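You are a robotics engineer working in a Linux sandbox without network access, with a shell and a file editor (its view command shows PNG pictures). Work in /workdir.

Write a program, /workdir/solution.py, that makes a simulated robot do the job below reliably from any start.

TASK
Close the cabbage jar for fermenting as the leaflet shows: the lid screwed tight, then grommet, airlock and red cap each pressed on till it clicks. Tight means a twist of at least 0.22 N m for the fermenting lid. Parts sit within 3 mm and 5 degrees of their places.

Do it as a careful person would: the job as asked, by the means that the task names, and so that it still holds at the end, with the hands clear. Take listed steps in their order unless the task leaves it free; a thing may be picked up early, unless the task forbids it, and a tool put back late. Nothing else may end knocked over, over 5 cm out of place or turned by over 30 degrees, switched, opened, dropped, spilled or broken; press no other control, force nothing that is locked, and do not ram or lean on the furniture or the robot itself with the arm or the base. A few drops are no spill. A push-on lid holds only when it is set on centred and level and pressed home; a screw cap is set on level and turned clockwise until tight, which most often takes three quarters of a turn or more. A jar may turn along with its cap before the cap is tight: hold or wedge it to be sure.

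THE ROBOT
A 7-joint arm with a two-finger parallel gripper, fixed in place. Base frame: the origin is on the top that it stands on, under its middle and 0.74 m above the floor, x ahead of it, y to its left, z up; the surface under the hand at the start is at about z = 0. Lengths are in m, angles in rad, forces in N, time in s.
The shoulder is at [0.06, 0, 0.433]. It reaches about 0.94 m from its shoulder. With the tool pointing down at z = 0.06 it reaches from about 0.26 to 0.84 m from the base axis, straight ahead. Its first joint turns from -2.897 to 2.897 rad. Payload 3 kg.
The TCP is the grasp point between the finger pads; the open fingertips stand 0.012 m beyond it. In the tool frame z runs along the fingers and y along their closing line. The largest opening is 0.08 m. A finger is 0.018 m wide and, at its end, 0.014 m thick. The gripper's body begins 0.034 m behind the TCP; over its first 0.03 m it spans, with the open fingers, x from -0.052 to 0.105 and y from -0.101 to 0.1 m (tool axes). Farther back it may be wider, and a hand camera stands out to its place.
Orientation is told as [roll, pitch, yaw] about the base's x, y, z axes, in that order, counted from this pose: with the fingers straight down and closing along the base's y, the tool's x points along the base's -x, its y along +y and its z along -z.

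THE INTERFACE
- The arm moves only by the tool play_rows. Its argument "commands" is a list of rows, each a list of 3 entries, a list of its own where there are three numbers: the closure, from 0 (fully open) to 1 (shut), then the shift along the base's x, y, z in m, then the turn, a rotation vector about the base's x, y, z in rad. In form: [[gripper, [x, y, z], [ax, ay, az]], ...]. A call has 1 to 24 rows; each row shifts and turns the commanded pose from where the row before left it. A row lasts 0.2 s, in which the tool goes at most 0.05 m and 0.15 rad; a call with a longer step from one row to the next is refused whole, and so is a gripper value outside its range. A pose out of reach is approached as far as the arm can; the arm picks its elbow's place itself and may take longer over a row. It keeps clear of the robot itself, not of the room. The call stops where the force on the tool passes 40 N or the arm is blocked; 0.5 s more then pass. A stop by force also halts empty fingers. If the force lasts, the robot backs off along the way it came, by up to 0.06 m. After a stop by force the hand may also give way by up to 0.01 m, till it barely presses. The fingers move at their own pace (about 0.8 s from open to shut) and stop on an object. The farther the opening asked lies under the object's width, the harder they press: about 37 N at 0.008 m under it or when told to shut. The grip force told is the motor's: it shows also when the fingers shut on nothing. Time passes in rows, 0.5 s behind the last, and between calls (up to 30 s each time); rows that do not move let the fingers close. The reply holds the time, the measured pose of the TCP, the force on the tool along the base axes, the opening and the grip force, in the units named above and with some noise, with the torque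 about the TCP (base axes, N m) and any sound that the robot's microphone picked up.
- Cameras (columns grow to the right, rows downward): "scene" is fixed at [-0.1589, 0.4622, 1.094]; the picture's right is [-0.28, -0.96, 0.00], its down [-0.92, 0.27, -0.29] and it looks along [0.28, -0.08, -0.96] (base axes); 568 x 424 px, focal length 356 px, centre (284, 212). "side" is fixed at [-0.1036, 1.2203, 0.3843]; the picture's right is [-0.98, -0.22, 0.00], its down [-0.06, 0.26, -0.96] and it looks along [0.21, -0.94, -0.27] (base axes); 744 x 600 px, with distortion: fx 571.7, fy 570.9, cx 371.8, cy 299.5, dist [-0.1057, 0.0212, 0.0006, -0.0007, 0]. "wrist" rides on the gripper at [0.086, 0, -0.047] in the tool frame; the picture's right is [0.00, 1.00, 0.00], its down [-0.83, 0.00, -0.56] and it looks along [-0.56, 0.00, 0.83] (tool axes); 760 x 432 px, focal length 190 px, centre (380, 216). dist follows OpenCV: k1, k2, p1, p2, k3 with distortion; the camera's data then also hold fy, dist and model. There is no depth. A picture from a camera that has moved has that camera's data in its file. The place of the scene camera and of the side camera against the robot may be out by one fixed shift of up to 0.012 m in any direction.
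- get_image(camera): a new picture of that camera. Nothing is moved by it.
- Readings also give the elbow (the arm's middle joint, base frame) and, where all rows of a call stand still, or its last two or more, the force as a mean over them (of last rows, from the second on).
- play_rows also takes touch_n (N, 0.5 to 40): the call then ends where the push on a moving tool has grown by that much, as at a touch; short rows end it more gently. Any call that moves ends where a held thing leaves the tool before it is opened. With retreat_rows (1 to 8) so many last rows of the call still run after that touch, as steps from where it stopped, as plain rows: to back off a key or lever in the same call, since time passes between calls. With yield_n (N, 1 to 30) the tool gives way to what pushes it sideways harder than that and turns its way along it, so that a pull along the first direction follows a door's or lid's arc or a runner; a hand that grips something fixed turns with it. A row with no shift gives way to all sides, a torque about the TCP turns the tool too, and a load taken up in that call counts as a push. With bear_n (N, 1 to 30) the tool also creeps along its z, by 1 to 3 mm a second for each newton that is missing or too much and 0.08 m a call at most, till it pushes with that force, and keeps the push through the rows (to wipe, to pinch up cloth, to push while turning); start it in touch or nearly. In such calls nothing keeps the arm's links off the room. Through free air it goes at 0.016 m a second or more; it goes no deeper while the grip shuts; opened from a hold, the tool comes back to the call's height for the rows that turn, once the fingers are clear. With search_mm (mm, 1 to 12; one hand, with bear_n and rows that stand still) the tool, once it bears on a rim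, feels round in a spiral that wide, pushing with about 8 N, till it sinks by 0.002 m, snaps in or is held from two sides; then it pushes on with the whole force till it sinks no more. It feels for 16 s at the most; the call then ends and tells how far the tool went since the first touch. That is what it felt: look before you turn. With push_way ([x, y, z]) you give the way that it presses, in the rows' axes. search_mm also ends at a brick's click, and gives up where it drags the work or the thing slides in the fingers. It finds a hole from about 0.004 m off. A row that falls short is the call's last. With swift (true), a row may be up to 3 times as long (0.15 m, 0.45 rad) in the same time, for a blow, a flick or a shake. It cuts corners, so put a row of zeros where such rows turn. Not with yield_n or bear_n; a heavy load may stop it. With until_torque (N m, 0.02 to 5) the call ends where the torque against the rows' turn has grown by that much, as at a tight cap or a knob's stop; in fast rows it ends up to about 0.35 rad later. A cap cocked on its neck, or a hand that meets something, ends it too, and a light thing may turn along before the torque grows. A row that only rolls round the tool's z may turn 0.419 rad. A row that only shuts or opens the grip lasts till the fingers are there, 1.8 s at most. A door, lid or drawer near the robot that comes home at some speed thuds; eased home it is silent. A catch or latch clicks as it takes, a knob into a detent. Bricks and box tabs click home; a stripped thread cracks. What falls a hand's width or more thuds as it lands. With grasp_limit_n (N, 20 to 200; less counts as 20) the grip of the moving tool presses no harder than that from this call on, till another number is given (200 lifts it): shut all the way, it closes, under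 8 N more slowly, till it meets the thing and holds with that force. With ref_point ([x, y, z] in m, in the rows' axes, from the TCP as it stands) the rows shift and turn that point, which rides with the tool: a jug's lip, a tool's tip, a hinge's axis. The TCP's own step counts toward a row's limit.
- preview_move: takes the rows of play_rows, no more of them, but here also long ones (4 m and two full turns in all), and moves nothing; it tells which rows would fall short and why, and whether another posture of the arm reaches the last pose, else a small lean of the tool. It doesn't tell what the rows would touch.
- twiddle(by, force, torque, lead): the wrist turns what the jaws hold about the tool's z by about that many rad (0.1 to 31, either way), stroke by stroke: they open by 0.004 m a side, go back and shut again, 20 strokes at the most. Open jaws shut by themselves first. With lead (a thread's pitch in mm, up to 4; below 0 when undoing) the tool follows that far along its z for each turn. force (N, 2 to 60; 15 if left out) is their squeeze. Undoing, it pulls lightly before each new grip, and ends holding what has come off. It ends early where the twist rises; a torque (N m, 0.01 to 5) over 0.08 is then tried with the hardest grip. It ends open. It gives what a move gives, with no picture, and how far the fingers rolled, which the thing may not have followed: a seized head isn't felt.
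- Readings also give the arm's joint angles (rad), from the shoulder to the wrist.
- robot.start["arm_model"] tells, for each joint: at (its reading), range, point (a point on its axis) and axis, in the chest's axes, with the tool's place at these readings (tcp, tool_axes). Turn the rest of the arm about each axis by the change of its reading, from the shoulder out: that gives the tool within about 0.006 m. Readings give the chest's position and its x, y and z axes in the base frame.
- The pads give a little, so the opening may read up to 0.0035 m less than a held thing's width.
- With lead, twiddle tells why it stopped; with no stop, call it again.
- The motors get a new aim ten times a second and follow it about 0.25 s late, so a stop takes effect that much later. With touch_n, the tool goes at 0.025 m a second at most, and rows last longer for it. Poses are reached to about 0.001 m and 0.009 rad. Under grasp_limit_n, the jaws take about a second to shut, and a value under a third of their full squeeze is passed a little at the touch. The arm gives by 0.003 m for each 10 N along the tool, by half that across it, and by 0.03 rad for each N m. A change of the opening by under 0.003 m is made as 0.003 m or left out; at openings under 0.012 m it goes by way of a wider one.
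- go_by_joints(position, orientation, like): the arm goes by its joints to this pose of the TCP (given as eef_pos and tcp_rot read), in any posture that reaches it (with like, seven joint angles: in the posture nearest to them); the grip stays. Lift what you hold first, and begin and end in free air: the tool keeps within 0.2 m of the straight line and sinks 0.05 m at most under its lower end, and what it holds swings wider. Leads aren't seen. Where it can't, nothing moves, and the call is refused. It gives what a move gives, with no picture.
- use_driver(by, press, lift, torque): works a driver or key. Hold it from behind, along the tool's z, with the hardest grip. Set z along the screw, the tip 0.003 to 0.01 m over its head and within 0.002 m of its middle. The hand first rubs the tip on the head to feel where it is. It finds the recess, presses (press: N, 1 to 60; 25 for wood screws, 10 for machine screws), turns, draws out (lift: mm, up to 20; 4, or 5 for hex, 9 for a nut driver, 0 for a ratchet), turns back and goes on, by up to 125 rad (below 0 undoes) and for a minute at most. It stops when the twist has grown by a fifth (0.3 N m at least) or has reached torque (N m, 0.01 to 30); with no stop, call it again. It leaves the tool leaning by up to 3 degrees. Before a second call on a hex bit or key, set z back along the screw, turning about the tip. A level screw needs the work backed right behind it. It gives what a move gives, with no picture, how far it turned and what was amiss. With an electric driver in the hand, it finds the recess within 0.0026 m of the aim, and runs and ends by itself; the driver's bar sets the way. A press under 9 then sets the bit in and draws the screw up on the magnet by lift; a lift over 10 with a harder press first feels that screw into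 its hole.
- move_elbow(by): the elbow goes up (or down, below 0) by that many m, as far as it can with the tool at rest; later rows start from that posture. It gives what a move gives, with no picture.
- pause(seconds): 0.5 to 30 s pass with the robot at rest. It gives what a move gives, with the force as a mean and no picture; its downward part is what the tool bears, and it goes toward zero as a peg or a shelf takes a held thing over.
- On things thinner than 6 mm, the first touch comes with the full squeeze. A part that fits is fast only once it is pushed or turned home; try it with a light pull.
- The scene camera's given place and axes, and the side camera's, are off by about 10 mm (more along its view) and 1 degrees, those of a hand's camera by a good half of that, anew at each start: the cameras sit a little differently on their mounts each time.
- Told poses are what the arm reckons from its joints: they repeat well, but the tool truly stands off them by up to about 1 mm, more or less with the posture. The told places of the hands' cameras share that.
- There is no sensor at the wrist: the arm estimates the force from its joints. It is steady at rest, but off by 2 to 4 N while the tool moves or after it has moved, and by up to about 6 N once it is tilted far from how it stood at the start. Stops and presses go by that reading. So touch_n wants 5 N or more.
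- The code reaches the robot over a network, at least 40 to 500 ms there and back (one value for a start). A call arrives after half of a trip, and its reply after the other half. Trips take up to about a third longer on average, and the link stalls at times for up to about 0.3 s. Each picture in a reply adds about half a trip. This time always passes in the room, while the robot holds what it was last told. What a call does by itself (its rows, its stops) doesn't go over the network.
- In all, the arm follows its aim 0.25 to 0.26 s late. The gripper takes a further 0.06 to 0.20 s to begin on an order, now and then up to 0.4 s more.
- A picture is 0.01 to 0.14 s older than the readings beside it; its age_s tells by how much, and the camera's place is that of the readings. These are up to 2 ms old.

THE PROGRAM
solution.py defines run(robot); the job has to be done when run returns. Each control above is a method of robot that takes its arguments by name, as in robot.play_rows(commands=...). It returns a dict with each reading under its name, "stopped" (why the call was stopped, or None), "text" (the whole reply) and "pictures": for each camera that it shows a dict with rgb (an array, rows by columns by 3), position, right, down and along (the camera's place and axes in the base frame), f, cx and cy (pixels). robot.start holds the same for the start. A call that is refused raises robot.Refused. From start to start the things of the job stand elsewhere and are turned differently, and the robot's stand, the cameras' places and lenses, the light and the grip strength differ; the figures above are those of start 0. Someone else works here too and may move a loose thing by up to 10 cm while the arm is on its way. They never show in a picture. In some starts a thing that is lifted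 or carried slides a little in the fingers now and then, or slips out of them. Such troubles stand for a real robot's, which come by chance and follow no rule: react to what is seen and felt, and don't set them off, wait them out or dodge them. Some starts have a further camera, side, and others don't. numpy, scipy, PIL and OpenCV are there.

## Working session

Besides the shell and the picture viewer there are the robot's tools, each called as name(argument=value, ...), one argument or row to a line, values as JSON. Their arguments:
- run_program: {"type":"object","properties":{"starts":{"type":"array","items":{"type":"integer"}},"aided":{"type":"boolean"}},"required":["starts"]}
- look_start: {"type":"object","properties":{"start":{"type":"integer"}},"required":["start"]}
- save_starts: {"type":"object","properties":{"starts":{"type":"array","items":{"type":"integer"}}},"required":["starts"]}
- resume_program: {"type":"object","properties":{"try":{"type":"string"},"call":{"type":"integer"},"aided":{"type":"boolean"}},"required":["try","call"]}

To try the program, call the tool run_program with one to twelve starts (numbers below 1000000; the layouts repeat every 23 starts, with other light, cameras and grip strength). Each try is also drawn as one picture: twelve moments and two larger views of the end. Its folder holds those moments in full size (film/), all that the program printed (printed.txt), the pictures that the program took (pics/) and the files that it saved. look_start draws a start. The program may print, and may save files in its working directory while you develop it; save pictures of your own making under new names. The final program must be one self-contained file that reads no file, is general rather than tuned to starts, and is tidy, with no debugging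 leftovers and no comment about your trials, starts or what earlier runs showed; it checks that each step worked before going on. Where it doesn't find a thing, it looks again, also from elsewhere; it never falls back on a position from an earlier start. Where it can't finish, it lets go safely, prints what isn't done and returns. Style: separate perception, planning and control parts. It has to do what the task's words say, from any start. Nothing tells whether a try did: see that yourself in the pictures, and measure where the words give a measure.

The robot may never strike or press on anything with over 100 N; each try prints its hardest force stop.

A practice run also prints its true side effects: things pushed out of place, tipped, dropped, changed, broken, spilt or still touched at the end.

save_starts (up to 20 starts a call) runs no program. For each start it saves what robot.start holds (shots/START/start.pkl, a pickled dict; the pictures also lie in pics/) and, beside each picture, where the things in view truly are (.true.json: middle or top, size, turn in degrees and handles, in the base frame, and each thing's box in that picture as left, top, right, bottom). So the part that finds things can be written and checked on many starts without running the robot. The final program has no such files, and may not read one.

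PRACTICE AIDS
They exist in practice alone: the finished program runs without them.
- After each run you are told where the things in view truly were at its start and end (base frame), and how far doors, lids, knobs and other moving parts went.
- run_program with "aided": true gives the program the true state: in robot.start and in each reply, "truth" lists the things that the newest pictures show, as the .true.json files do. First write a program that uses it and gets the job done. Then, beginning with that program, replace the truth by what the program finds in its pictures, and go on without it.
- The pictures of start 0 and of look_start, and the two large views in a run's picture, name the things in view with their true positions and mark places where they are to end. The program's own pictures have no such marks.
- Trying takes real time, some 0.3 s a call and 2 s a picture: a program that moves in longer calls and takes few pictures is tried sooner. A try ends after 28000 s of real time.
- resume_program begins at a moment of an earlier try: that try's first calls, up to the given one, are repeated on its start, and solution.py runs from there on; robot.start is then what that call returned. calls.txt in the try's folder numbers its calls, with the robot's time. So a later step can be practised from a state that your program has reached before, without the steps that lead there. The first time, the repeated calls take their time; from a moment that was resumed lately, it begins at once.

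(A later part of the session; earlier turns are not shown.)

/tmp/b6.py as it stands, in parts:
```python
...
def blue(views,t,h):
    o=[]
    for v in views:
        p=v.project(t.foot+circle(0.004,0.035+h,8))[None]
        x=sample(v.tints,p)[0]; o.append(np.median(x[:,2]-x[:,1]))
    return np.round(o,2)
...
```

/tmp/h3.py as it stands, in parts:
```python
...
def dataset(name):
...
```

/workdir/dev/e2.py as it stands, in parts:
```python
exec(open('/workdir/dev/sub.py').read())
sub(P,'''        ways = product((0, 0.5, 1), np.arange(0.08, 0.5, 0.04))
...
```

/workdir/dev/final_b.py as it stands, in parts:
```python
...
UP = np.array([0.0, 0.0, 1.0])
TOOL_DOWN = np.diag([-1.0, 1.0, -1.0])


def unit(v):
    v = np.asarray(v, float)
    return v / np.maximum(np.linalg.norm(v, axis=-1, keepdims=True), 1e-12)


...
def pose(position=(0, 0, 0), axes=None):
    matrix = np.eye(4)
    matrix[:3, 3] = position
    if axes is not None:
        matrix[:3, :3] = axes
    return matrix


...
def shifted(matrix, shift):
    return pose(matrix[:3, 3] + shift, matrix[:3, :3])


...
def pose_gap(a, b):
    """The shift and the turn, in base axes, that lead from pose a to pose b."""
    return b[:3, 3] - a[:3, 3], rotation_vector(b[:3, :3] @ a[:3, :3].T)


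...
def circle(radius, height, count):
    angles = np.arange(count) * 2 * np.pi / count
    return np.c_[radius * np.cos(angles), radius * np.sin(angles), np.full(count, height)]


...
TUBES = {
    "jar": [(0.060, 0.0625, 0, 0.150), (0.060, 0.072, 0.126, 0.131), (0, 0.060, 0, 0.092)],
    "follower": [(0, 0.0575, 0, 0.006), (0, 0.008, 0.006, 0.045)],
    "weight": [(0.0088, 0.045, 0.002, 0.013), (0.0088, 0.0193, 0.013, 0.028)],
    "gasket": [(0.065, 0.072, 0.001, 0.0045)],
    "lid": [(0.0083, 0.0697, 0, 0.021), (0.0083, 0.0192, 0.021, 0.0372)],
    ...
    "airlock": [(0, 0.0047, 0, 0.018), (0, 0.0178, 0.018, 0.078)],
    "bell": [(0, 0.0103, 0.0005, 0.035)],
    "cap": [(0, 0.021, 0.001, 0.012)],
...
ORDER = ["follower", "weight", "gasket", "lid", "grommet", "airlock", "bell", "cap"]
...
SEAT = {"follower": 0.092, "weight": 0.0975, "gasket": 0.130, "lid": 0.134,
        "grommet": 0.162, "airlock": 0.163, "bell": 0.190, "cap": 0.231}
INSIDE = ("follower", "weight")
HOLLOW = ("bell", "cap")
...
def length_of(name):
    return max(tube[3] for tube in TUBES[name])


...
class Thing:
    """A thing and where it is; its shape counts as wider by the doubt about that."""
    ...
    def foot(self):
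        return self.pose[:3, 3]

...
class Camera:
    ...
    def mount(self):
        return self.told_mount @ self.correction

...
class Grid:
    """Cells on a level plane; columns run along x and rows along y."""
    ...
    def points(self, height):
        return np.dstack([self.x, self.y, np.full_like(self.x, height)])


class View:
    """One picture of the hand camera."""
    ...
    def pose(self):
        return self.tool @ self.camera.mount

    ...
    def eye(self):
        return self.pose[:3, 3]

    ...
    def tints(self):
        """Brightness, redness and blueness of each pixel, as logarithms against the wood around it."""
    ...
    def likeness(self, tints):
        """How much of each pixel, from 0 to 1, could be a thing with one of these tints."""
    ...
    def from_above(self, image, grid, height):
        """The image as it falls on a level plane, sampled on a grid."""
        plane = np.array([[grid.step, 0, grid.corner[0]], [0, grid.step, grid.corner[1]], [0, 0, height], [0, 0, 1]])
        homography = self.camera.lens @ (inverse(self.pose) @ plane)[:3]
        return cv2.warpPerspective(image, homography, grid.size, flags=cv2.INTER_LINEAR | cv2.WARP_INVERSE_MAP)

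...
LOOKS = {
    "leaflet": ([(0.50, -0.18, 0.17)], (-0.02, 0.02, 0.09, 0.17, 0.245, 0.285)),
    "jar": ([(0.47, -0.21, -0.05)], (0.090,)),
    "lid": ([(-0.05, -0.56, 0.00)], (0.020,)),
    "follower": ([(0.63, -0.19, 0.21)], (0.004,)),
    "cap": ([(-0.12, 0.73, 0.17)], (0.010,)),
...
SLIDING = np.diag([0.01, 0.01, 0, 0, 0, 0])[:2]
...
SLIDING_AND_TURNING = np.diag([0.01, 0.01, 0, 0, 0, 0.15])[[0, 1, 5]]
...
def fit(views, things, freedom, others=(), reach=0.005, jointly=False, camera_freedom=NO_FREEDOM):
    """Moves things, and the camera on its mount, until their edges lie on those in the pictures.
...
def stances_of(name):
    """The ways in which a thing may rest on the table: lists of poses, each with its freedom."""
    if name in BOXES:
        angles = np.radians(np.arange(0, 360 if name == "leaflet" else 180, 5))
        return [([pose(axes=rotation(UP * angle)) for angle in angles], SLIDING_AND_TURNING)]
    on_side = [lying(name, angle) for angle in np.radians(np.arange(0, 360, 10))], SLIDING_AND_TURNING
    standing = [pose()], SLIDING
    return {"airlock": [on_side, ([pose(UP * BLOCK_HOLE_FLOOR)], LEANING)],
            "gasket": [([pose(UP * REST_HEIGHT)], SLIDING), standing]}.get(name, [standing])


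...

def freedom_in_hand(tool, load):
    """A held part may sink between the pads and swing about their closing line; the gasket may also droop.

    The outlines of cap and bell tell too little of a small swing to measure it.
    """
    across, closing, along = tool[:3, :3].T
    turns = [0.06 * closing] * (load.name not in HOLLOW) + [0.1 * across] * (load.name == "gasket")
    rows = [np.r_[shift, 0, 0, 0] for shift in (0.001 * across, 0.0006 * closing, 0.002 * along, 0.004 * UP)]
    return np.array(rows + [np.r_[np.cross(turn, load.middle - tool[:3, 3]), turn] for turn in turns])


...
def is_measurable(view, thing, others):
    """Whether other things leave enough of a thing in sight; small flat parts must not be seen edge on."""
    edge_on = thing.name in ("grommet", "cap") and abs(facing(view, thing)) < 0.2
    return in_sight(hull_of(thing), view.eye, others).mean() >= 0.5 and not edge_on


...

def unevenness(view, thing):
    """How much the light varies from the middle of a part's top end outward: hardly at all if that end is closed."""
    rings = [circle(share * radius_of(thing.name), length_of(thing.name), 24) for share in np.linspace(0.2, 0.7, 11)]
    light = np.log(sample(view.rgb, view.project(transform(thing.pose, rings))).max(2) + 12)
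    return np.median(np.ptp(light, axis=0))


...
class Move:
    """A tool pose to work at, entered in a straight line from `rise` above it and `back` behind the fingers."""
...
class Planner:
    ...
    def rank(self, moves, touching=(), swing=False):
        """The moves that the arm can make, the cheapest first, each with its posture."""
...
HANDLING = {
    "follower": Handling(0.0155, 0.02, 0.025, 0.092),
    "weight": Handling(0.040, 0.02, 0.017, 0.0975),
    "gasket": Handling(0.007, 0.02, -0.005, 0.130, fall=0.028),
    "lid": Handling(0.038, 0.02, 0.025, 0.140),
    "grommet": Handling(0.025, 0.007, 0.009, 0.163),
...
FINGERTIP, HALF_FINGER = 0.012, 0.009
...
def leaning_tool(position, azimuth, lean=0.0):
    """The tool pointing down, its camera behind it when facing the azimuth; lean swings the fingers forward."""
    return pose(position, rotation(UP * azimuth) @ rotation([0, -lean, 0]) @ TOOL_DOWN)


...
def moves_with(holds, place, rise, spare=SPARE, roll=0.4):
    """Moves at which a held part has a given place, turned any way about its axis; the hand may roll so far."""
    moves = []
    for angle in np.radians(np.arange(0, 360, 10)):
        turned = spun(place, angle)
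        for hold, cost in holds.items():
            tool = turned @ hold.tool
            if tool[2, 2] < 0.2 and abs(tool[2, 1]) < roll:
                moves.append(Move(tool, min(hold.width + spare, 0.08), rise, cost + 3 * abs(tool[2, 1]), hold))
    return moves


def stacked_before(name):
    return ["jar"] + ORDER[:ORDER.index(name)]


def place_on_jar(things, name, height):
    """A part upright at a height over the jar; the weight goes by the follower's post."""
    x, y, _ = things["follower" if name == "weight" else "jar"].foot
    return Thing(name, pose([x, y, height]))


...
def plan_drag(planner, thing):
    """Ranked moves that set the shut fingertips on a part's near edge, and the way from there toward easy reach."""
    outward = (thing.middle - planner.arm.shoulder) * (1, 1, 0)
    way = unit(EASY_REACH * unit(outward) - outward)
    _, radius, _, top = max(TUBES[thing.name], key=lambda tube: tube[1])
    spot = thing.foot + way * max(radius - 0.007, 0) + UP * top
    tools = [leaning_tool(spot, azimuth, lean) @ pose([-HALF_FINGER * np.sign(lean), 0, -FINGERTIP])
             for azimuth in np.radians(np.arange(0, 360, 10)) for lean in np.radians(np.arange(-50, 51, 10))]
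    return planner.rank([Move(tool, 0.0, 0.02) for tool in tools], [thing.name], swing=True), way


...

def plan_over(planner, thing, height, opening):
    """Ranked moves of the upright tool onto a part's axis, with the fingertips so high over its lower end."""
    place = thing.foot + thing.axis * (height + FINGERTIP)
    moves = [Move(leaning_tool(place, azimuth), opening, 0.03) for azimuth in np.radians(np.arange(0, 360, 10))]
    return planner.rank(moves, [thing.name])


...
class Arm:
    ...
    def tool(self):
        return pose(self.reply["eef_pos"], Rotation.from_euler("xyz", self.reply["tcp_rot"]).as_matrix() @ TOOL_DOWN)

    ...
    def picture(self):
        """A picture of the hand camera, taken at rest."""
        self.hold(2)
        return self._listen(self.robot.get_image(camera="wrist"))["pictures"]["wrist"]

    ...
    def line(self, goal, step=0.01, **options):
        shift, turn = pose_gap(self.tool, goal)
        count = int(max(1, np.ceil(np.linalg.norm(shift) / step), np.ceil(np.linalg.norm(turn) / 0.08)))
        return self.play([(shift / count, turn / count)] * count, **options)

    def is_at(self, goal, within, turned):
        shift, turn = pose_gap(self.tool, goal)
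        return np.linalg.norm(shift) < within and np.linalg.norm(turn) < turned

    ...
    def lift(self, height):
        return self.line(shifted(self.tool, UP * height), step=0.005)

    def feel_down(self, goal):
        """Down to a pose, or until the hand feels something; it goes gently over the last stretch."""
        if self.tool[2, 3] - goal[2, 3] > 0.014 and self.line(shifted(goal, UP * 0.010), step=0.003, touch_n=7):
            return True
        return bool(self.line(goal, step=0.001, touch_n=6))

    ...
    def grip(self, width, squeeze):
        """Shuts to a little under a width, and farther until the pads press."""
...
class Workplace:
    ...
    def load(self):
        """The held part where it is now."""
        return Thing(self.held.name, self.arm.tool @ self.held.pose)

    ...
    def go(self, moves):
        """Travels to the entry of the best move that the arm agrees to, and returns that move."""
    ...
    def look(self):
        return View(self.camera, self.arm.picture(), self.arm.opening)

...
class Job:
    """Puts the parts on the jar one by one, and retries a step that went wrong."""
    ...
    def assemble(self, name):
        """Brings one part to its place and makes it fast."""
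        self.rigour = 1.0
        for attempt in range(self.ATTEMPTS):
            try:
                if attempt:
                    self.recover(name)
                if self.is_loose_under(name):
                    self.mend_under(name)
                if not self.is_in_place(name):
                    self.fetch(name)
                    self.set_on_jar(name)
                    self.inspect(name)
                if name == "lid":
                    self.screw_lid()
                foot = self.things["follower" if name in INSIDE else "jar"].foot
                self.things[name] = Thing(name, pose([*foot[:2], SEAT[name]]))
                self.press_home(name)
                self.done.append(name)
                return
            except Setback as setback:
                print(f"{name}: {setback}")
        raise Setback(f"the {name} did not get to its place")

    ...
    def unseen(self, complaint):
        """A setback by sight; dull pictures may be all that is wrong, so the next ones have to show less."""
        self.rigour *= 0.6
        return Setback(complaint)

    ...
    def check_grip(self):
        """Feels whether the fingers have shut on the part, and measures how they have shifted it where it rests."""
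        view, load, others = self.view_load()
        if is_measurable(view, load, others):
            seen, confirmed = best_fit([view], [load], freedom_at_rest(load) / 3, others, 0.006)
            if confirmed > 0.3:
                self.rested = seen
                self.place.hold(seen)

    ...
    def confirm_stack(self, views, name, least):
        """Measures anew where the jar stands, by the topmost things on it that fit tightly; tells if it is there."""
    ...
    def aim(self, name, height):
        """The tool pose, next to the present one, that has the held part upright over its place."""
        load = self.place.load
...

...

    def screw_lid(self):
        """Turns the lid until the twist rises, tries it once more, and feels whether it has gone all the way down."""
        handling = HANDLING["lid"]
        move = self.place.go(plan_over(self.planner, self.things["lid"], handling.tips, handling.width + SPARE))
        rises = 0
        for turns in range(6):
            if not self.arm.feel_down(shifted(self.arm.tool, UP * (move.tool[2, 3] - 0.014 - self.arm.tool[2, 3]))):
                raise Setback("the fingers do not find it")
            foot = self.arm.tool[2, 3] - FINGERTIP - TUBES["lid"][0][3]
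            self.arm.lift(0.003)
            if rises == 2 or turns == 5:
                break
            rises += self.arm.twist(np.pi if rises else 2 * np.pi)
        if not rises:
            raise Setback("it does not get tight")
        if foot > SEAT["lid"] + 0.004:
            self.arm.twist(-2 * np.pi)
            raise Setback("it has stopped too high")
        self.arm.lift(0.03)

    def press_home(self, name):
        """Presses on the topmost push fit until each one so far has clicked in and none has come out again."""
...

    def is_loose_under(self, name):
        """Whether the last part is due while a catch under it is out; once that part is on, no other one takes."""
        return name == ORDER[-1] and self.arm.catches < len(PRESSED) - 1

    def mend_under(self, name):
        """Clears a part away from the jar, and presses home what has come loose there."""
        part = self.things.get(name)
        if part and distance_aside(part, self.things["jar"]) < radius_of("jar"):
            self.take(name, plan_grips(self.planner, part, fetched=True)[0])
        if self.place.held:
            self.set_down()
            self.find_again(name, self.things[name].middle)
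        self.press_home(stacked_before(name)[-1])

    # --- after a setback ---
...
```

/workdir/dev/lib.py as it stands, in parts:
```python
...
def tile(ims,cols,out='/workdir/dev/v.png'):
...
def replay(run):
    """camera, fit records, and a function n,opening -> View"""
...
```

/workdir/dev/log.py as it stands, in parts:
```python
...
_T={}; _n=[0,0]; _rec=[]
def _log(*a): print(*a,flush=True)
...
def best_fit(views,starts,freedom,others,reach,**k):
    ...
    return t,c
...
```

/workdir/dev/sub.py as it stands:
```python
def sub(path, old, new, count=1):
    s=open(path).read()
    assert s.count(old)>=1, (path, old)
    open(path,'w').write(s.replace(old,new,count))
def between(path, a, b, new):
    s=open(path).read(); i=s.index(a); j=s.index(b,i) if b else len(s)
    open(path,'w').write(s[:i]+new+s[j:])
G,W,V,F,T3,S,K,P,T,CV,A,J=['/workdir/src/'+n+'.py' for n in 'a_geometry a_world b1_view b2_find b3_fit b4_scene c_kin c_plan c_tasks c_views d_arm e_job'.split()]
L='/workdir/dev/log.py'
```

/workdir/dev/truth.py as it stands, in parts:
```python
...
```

```bash
cd /workdir; cat > /tmp/h11.py <<'EOF'
exec(open('/tmp/h3.py').read())
from PIL import Image
TUBES['bell']=[(0,0.0105,0.0003,0.033),(0,0.009,0.033,0.036)]
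TUBES['rim']=[(0.0163,0.0178,0.0775,0.078)]
cam,rec,view=replay('074_start200'); ims=[]
for f in sorted(glob.glob('runs/09[01]_start200/pics/*_wrist.png')):
    p=json.load(open(f[:-3]+'json')); p['rgb']=np.array(Image.open(f).convert('RGB')); v=View(cam,p,0.03)
    (rim,),c1=fit([v],[Thing('rim',pose([0.343,-0.1957,0.163]))],SLIDING/4,[],0.003)
    (al,),c2=fit([v],[Thing('airlock',pose([0.343,-0.1957,0.163]))],SLIDING/4,[],0.003)
    print(rim.foot.round(4),c1,al.foot.round(4),c2,v.eye.round(4))
    grid=Grid(rim.foot,0.024,0.0002)
    B=v.from_above(v.tints[...,2]-v.tints[...,1],grid,0.224); print(B[120,::12].round(2))
    a=cv2.cvtColor(np.clip(B*170,0,255).astype(np.uint8),cv2.COLOR_GRAY2BGR); b=v.from_above(v.rgb,grid,0.224).astype(np.uint8)[...,::-1]
    L=cv2.cvtColor((v.from_above(v.likeness(LOOKS['bell'][0]),grid,0.224)*255).astype(np.uint8),cv2.COLOR_GRAY2BGR)
    im=np.vstack([a,b,L]).copy()
    for k in range(3): cv2.circle(im,(120,120+241*k),52,(0,0,255),1)
    ims.append(im)
tile(ims,6)
EOF
python3 /tmp/h11.py
```

```text
[ 0.3433 -0.1964  0.163 ] [0.56434359] [ 0.3437 -0.1962  0.163 ] [0.37133758] [ 0.343  -0.1957  0.3049]
[0.48 0.46 0.64 0.66 0.48 0.52 1.17 1.09 1.1  1.12 1.13 1.15 1.17 1.13
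 0.57 0.48 0.58 0.81 0.69 0.57 0.59]
[ 0.3428 -0.1966  0.163 ] [0.57041076] [ 0.3438 -0.1961  0.163 ] [0.37269917] [ 0.3429 -0.1965  0.3053]
[0.49 0.47 0.63 0.66 0.47 0.5  1.11 1.03 1.05 1.06 1.08 1.1  1.12 1.14
 1.11 0.52 0.53 0.81 0.76 0.54 0.59]
[ 0.3428 -0.1964  0.163 ] [0.58506794] [ 0.3437 -0.196   0.163 ] [0.37199408] [ 0.3433 -0.1954  0.3051]
[0.49 0.47 0.63 0.67 0.52 0.48 1.11 1.09 1.11 1.12 1.13 1.14 1.17 1.2
 1.08 0.54 0.48 0.81 0.75 0.53 0.59]
[ 0.3436 -0.196   0.163 ] [0.5853697] [ 0.3437 -0.1961  0.163 ] [0.37667919] [ 0.3429 -0.1956  0.3047]
[0.49 0.47 0.63 0.62 0.49 0.53 1.19 1.14 1.12 1.15 1.16 1.2  1.19 1.25
 0.53 0.48 0.8  0.93 0.67 0.59 0.6 ]
[ 0.3438 -0.1961  0.163 ] [0.59063012] [ 0.3439 -0.1962  0.163 ] [0.39288252] [ 0.343  -0.1958  0.3053]
[0.49 0.46 0.63 0.66 0.52 1.12 1.08 1.1  1.12 1.14 1.15 1.15 1.18 1.2
 0.52 0.47 0.47 0.92 0.67 0.59 0.6 ]
[ 0.3435 -0.1962  0.163 ] [0.58431937] [ 0.3437 -0.1961  0.163 ] [0.4087289] [ 0.3428 -0.1952  0.3049]
[0.5  0.46 0.64 0.66 0.51 1.01 1.1  1.1  1.12 1.13 1.16 1.16 1.19 1.31
 0.52 0.47 0.48 0.93 0.74 0.59 0.6 ]
```

View /workdir/dev/v.png

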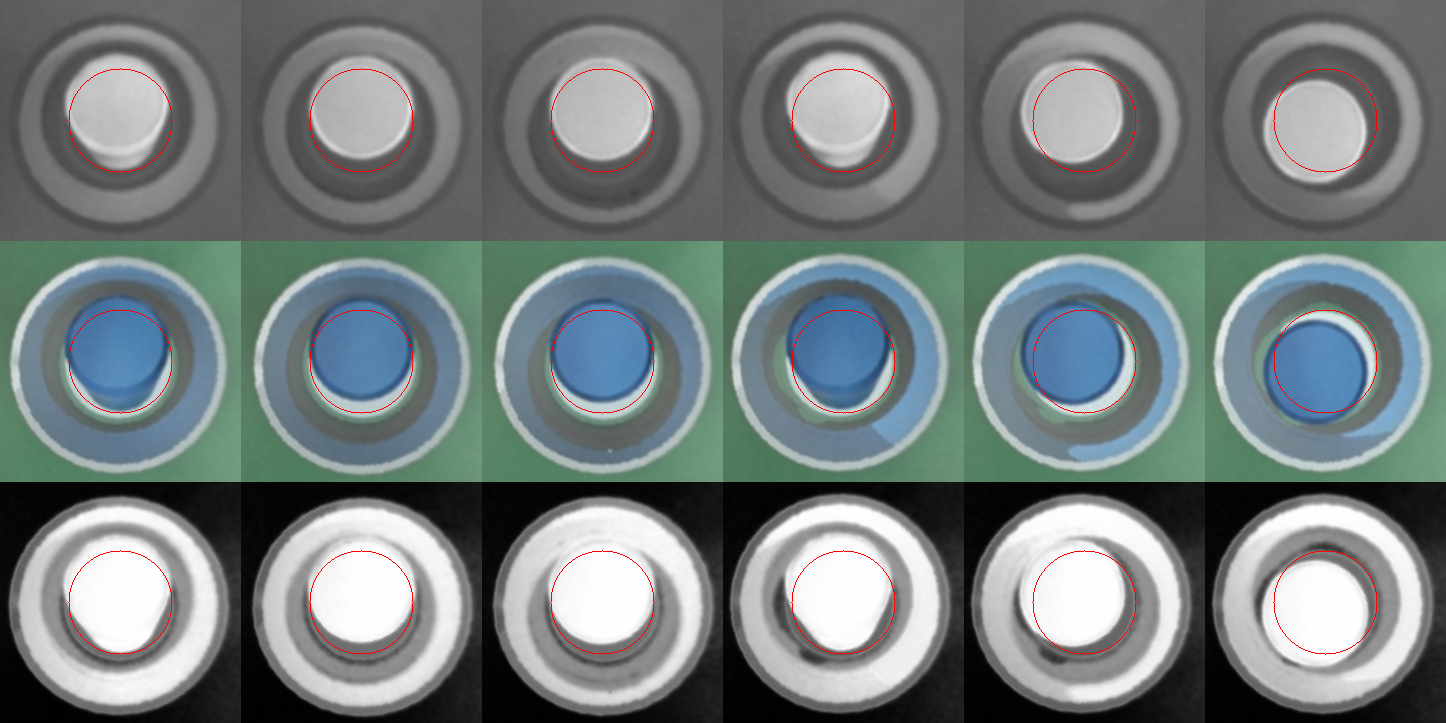

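```bash
cd /workdir; cat > /tmp/h12.py <<'EOF'
exec(open('/tmp/h3.py').read())
np.set_printoptions(suppress=True,linewidth=200)
for name in ('follower','weight','gasket'):
    R=[]
    for d in dataset(name):
        b=d['b']; T=b['stack']['truth']; v=d['vb']
        after=[q for q in b['rec'] if q['views'][0][0]>b['n'] and name in q['truth'] and 'jar' in q['truth']]
        if not after: continue
        A_=after[0]['truth']; land=np.array(A_[name]['centre'])-A_['jar']['centre']
        end=b['rec'][-1]['truth']
        if np.hypot(*land[:2])>0.01 or name not in end or 'jar' not in end: continue
        fin=np.array(end[name]['centre'])-end['jar']['centre']
        if np.hypot(*fin[:2])>0.01: continue
        se=Thing('jar',b['stack']['out'][0]).middle-T['jar']['centre']; he=Thing(name,b['held'][-1]['out'][0]).middle-T[name]['centre']
        fw=unit((np.array(T['jar']['centre'])-v.eye)*(1,1,0)); A=np.array([fw,np.cross(UP,fw)])
        o=unit(np.array(T['jar']['centre'])*(1,1,0)); O=np.array([o,np.cross(UP,o)])
        ins=Thing(name,after[0]['out'][0]).middle-A_[name]['centre']
        R.append(np.r_[A@(se-he),A@land,A@fin,O@(se-he),O@land,O@fin,O@se,O@ins]*1000)
    R=np.array(R); print(name,len(R))
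    for k,t in enumerate(('aim err (cam)','landed (cam)','final (cam)','aim err (radial)','landed (radial)','final (radial)','jar fit (radial)','inspect err')): print('  %-18s'%t,'mean',R[:,2*k:2*k+2].mean(0).round(2),'sd',R[:,2*k:2*k+2].std(0).round(2))
    print('  corr aim/landed',[np.corrcoef(R[:,i],R[:,2+i])[0,1].round(2) for i in (0,1)])
EOF
python3 /tmp/h12.py
```

```text
follower 45
  aim err (cam)      mean [-0.07  0.08] sd [0.48 0.38]
  landed (cam)       mean [-0.06  0.06] sd [0.59 0.52]
  final (cam)        mean [ 0.04 -0.08] sd [0.67 0.74]
  aim err (radial)   mean [ 0.06 -0.06] sd [0.44 0.43]
  landed (radial)    mean [ 0.16 -0.14] sd [0.59 0.48]
  final (radial)     mean [ 0.1 -0.1] sd [0.71 0.69]
  jar fit (radial)   mean [-0.12 -0.12] sd [0.64 0.52]
  inspect err        mean [-0.16 -0.07] sd [0.72 0.73]
  corr aim/landed [np.float64(0.48), np.float64(0.47)]
weight 47
  aim err (cam)      mean [-0.14  0.02] sd [0.47 0.34]
  landed (cam)       mean [-0.16  0.16] sd [0.84 0.97]
  final (cam)        mean [-0.17  0.12] sd [0.99 1.08]
  aim err (radial)   mean [ 0.05 -0.02] sd [0.46 0.38]
  landed (radial)    mean [ 0.35 -0.09] sd [0.83 0.94]
  final (radial)     mean [ 0.34 -0.03] sd [1.05 0.99]
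  jar fit (radial)   mean [-0.1  -0.14] sd [0.61 0.62]
  inspect err        mean [-0.09 -0.07] sd [0.64 0.63]
  corr aim/landed [np.float64(0.36), np.float64(0.36)]
gasket 45
  aim err (cam)      mean [0.12 0.09] sd [0.74 0.59]
  landed (cam)       mean [ 0.09 -0.14] sd [0.64 0.66]
  final (cam)        mean [ 0.15 -0.01] sd [0.71 0.79]
  aim err (radial)   mean [ 0.06 -0.06] sd [0.66 0.69]
  landed (radial)    mean [-0.06  0.04] sd [0.67 0.64]
  final (radial)     mean [-0.06  0.02] sd [0.65 0.85]
  jar fit (radial)   mean [-0.17 -0.09] sd [0.7 0.7]
  inspect err        mean [-0.25 -0.21] sd [0.81 0.66]
  corr aim/landed [np.float64(-0.23), np.float64(0.15)]
```

```bash
cd /workdir; python3 - <<'EOF'
exec(open('/workdir/dev/sub.py').read())
sub(W,'"bell": [(0, 0.0103, 0.0005, 0.035)],','"bell": [(0, 0.0105, 0.0005, 0.035)],')
sub(S,'''def freedom_in_hand(tool, load):
    """A held part may sink between the pads and swing about their closing line; the gasket may also droop.

    The outlines of cap and bell tell too little of a small swing to measure it.
    """
    across, closing, along = tool[:3, :3].T
    turns = [0.06 * closing] * (load.name not in HOLLOW) + [0.1 * across] * (load.name == "gasket")
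    rows = [np.r_[shift, 0, 0, 0] for shift in (0.001 * across, 0.0006 * closing, 0.002 * along, 0.004 * UP)]
''','''def hides_its_distance(tool, load):
    """Whether a part is a cap or bell held by its top: how far off it is then shows worse than before the grip."""
    return load.name in HOLLOW and load.axis @ tool[:3, 2] < -0.68


def freedom_in_hand(tool, load):
    """A held part may sink between the pads and swing about their closing line; the gasket may also droop.

    The outlines of cap and bell tell too little of a small swing to measure it.
    """
    across, closing, along = tool[:3, :3].T
    turns = [0.06 * closing] * (load.name not in HOLLOW) + [0.1 * across] * (load.name == "gasket")
    shifts = [0.0006 * closing, 0.004 * UP] + [0.001 * across, 0.002 * along] * (not hides_its_distance(tool, load))
    rows = [np.r_[shift, 0, 0, 0] for shift in shifts]
''')
sub(S,'''def unevenness(view, thing):''','''def bell_aside(view, top):
    """How far the bell's top is from a given point, in a view from right above: it is the largest disc of blue."""
    grid = Grid(top, 0.018, 0.0002)
    blueness = view.from_above(view.tints[..., 2] - view.tints[..., 1], grid, top[2])
    radius = np.linalg.norm(grid.points(top[2]) - top, axis=-1)
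    level = (np.median(blueness[radius < 0.005]) + np.median(blueness[np.abs(radius - 0.014) < 0.001])) / 2
    depth = cv2.distanceTransform(((blueness > level) & (radius < 0.015)).astype(np.uint8), cv2.DIST_L2, 5)
    return grid.points(top[2])[depth >= depth.max() - 1].mean(0) - top


def unevenness(view, thing):''')
sub(T,'''    """A part upright at a height over the jar; the weight goes by the follower's post."""
    x, y, _ = things["follower" if name == "weight" else "jar"].foot
    return Thing(name, pose([x, y, height]))''','''    """A part upright at a height over the jar."""
    return Thing(name, pose([*things["jar"].foot[:2], height]))''')
sub(CV,'''def plan_over(planner, thing, height, opening):''','''def plan_view_down(planner, point, eye, opening):
    """Ranked moves that bring the camera, which sits at `eye` in the tool's axes, right over a point."""
    tools = [leaning_tool(point + UP * 0.08, azimuth, -0.2) @ pose(-eye) for azimuth in ALL_ROUND]
    return planner.rank([Move(tool, opening) for tool in tools])


def plan_fingertip(planner, point, opening):
    """Ranked moves that set one fingertip on a point in the airlock's cup; the other finger stays outside."""
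    tools = [leaning_tool(point, azimuth) @ pose([0, -opening / 2 - 0.007, -FINGERTIP]) for azimuth in ALL_ROUND]
    return planner.rank([Move(tool, opening, 0.028) for tool in tools], ["airlock", "bell"])


def plan_over(planner, thing, height, opening):''')
sub(CV,'''    moves = [Move(leaning_tool(place, azimuth), opening, 0.03) for azimuth in np.radians(np.arange(0, 360, 10))]
    return planner.rank(moves, [thing.name])''','''    return planner.rank([Move(leaning_tool(place, azimuth), opening, 0.03) for azimuth in ALL_ROUND], [thing.name])''')
sub(G,'''TOOL_DOWN = np.diag([-1.0, 1.0, -1.0])
''','''TOOL_DOWN = np.diag([-1.0, 1.0, -1.0])
ALL_ROUND = np.radians(np.arange(0, 360, 10))
''')
sub(T,'''    for angle in np.radians(np.arange(0, 360, 10)):
        turned''','''    for angle in ALL_ROUND:
        turned''')
sub(T,'''for azimuth in np.radians(np.arange(0, 360, 10)) for lean''','''for azimuth in ALL_ROUND for lean''')
sub(S,'''for angle in np.radians(np.arange(0, 360, 10))], SLIDING_AND_TURNING''','''for angle in ALL_ROUND], SLIDING_AND_TURNING''')
sub(J,'''                if name == "lid":
                    self.screw_lid()
                foot = self.things["follower" if name in INSIDE else "jar"].foot
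                self.things[name] = Thing(name, pose([*foot[:2], SEAT[name]]))
                self.press_home(name)
''','''                self.make_fast(name)
''')
sub(J,'''        if is_measurable(view, load, others):
            seen, confirmed = best_fit([view], [load], freedom_at_rest''','''        if is_measurable(view, load, others) and not hides_its_distance(self.arm.tool, load):
            seen, confirmed = best_fit([view], [load], freedom_at_rest''')
sub(J,'''    def screw_lid(self):''','''    def make_fast(self, name):
        """Screws, presses or nudges a part that rests on the jar into its final place."""
        if name == "lid":
            self.screw_lid()
        self.things[name] = place_on_jar(self.things, name, SEAT[name])
        self.press_home(name)
        if name == "bell":
            self.centre_bell()

    def screw_lid(self):''')
sub(J,'''    def is_loose_under(self, name):''','''    def centre_bell(self):
        """Draws a bell that has landed to one side back to the middle with a fingertip, which also levels it."""
        opening, bell_top = 0.03, UP * length_of("bell")
        for tolerance in (0.0016, 0.0018, 0.002, 0.0023, 0.0026):
            self.place.go(plan_view_down(self.planner, self.things["bell"].foot + bell_top,
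                                         self.place.camera.mount[:3, 3], opening))
            view = self.place.look()
            if not self.confirm_stack([view], "cap", 0.2 * self.rigour):
                raise self.unseen("the jar is not where it was")
            top = self.things["bell"].foot + bell_top
            aside = bell_aside(view, top)
            if np.linalg.norm(aside) < tolerance:
                return
            move = self.place.go(plan_fingertip(self.planner, top + aside / 2, opening))
            if self.arm.feel_down(shifted(move.tool, -UP * 0.003)) and self.arm.is_at(move.tool, 0.005, 0.1):
                self.arm.line(shifted(self.arm.tool, -UP * 0.0008))
                self.arm.line(shifted(self.arm.tool, -aside), step=0.0005)
            self.arm.lift(move.rise)
        print("bell: it may still hang a little to one side")

    def is_loose_under(self, name):''')
sub(J,'''        self.press_home(stacked_before(name)[-1])
''','''        self.make_fast(stacked_before(name)[-1])
''')
EOF
cat >> dev/log.py <<'EOF'
_ba=bell_aside
def bell_aside(v,top):
    a=_ba(v,top); b,l=_T.get('bell'),_T.get('airlock')
    _log('  pic',_n[0],'bell aside',np.round(a[:2]*1000,1),*(('true',np.round((np.array(b['centre'])-l['centre'])[:2]*1000),'tilt',b['tilt']) if b and l else ()))
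    return a
_lr=Job.lower_over_rim
def _lower(self,name):
    _lr(self,name); _log('   gap at let go',np.round(pose_gap(self.aim(name,HANDLING[name].let_go),self.arm.tool)[0]*1000,1))
Job.lower_over_rim=_lower
_wd=Job.withdraw
def _withdraw(self):
    _wd(self); self.arm.picture()
    if 'jar' in _T: _log('FINAL',' '.join('%s %.1f/%d'%(k,np.hypot(*(np.array(_T[k]['centre'])-_T['jar']['centre'])[:2])*1000,_T[k]['tilt']) for k in ORDER if k in _T))
Job.withdraw=_withdraw
EOF
cat > /tmp/h11.py <<'EOF'
exec(open('/tmp/h3.py').read())
from PIL import Image
cam,rec,view=replay('074_start200'); ims=[]
for f in sorted(glob.glob('runs/09[01]_start200/pics/*_wrist.png')):
    p=json.load(open(f[:-3]+'json')); p['rgb']=np.array(Image.open(f).convert('RGB')); v=View(cam,p,0.03)
    O=[Thing(k,pose([0.343,-0.1957,SEAT.get(k,0)])) for k in ['jar']+ORDER[:7] if k!='airlock']
    (al,),c2=fit([v],[Thing('airlock',pose([0.343,-0.1957,0.163]))],SLIDING/4,O,0.003)
    print(al.foot.round(4),c2,bell_aside(v,al.foot*(1,1,0)+UP*0.225).round(4))
EOF
python3 /tmp/h11.py; cat dev/sum.py
```

```text
[ 0.3437 -0.1962  0.163 ] [0.37133758] [-0.001  -0.0031  0.    ]
[ 0.3438 -0.1961  0.163 ] [0.37269917] [-0.0009 -0.003   0.    ]
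[ 0.3437 -0.196   0.163 ] [0.37199408] [-0.001  -0.0027  0.    ]
[ 0.3437 -0.1961  0.163 ] [0.37667919] [-0.001  -0.0032  0.    ]
[ 0.3439 -0.1962  0.163 ] [0.39288252] [-0.0025 -0.0017  0.    ]
[ 0.3437 -0.1961  0.163 ] [0.4087289] [-0.0021  0.0021  0.    ]
import sys,glob,re
for d in sorted(glob.glob(f'/workdir/runs/{sys.argv[1]}_start*'),key=lambda x:int(x.split('start')[1])):
    t=open(d+'/printed.txt').read().splitlines()
    print(d.split('/')[-1], '|', ' | '.join(l.strip()[:70] for l in t if re.match(r'(\w+: |Stopped|The jar|Traceback|\w*Error|pics|reseat)',l) or 'REFUSED' in l or 'RRT' in l or 'ASIDE' in l or 'its limit' in l or 'thud' in l or 'crack' in l or 'pop' in l))
```

```bash
cd /workdir && cat dev/mk.sh && dev/mk.sh log && wc -l solution.py && ls runs | tail -5
```

```text
#!/bin/bash
# "mk.sh" builds the plain program, "mk.sh log" adds development logging
cd /workdir
if [ "$1" = log ]; then cat src/*.py dev/truth.py dev/log.py $2 > solution.py; else cat src/*.py > solution.py; fi
python3 -c "import ast;ast.parse(open('solution.py').read())"; wc -l solution.py
2259 solution.py
2259 solution.py
089_start245
089_start246
089_start247
090_start200
091_start200
```

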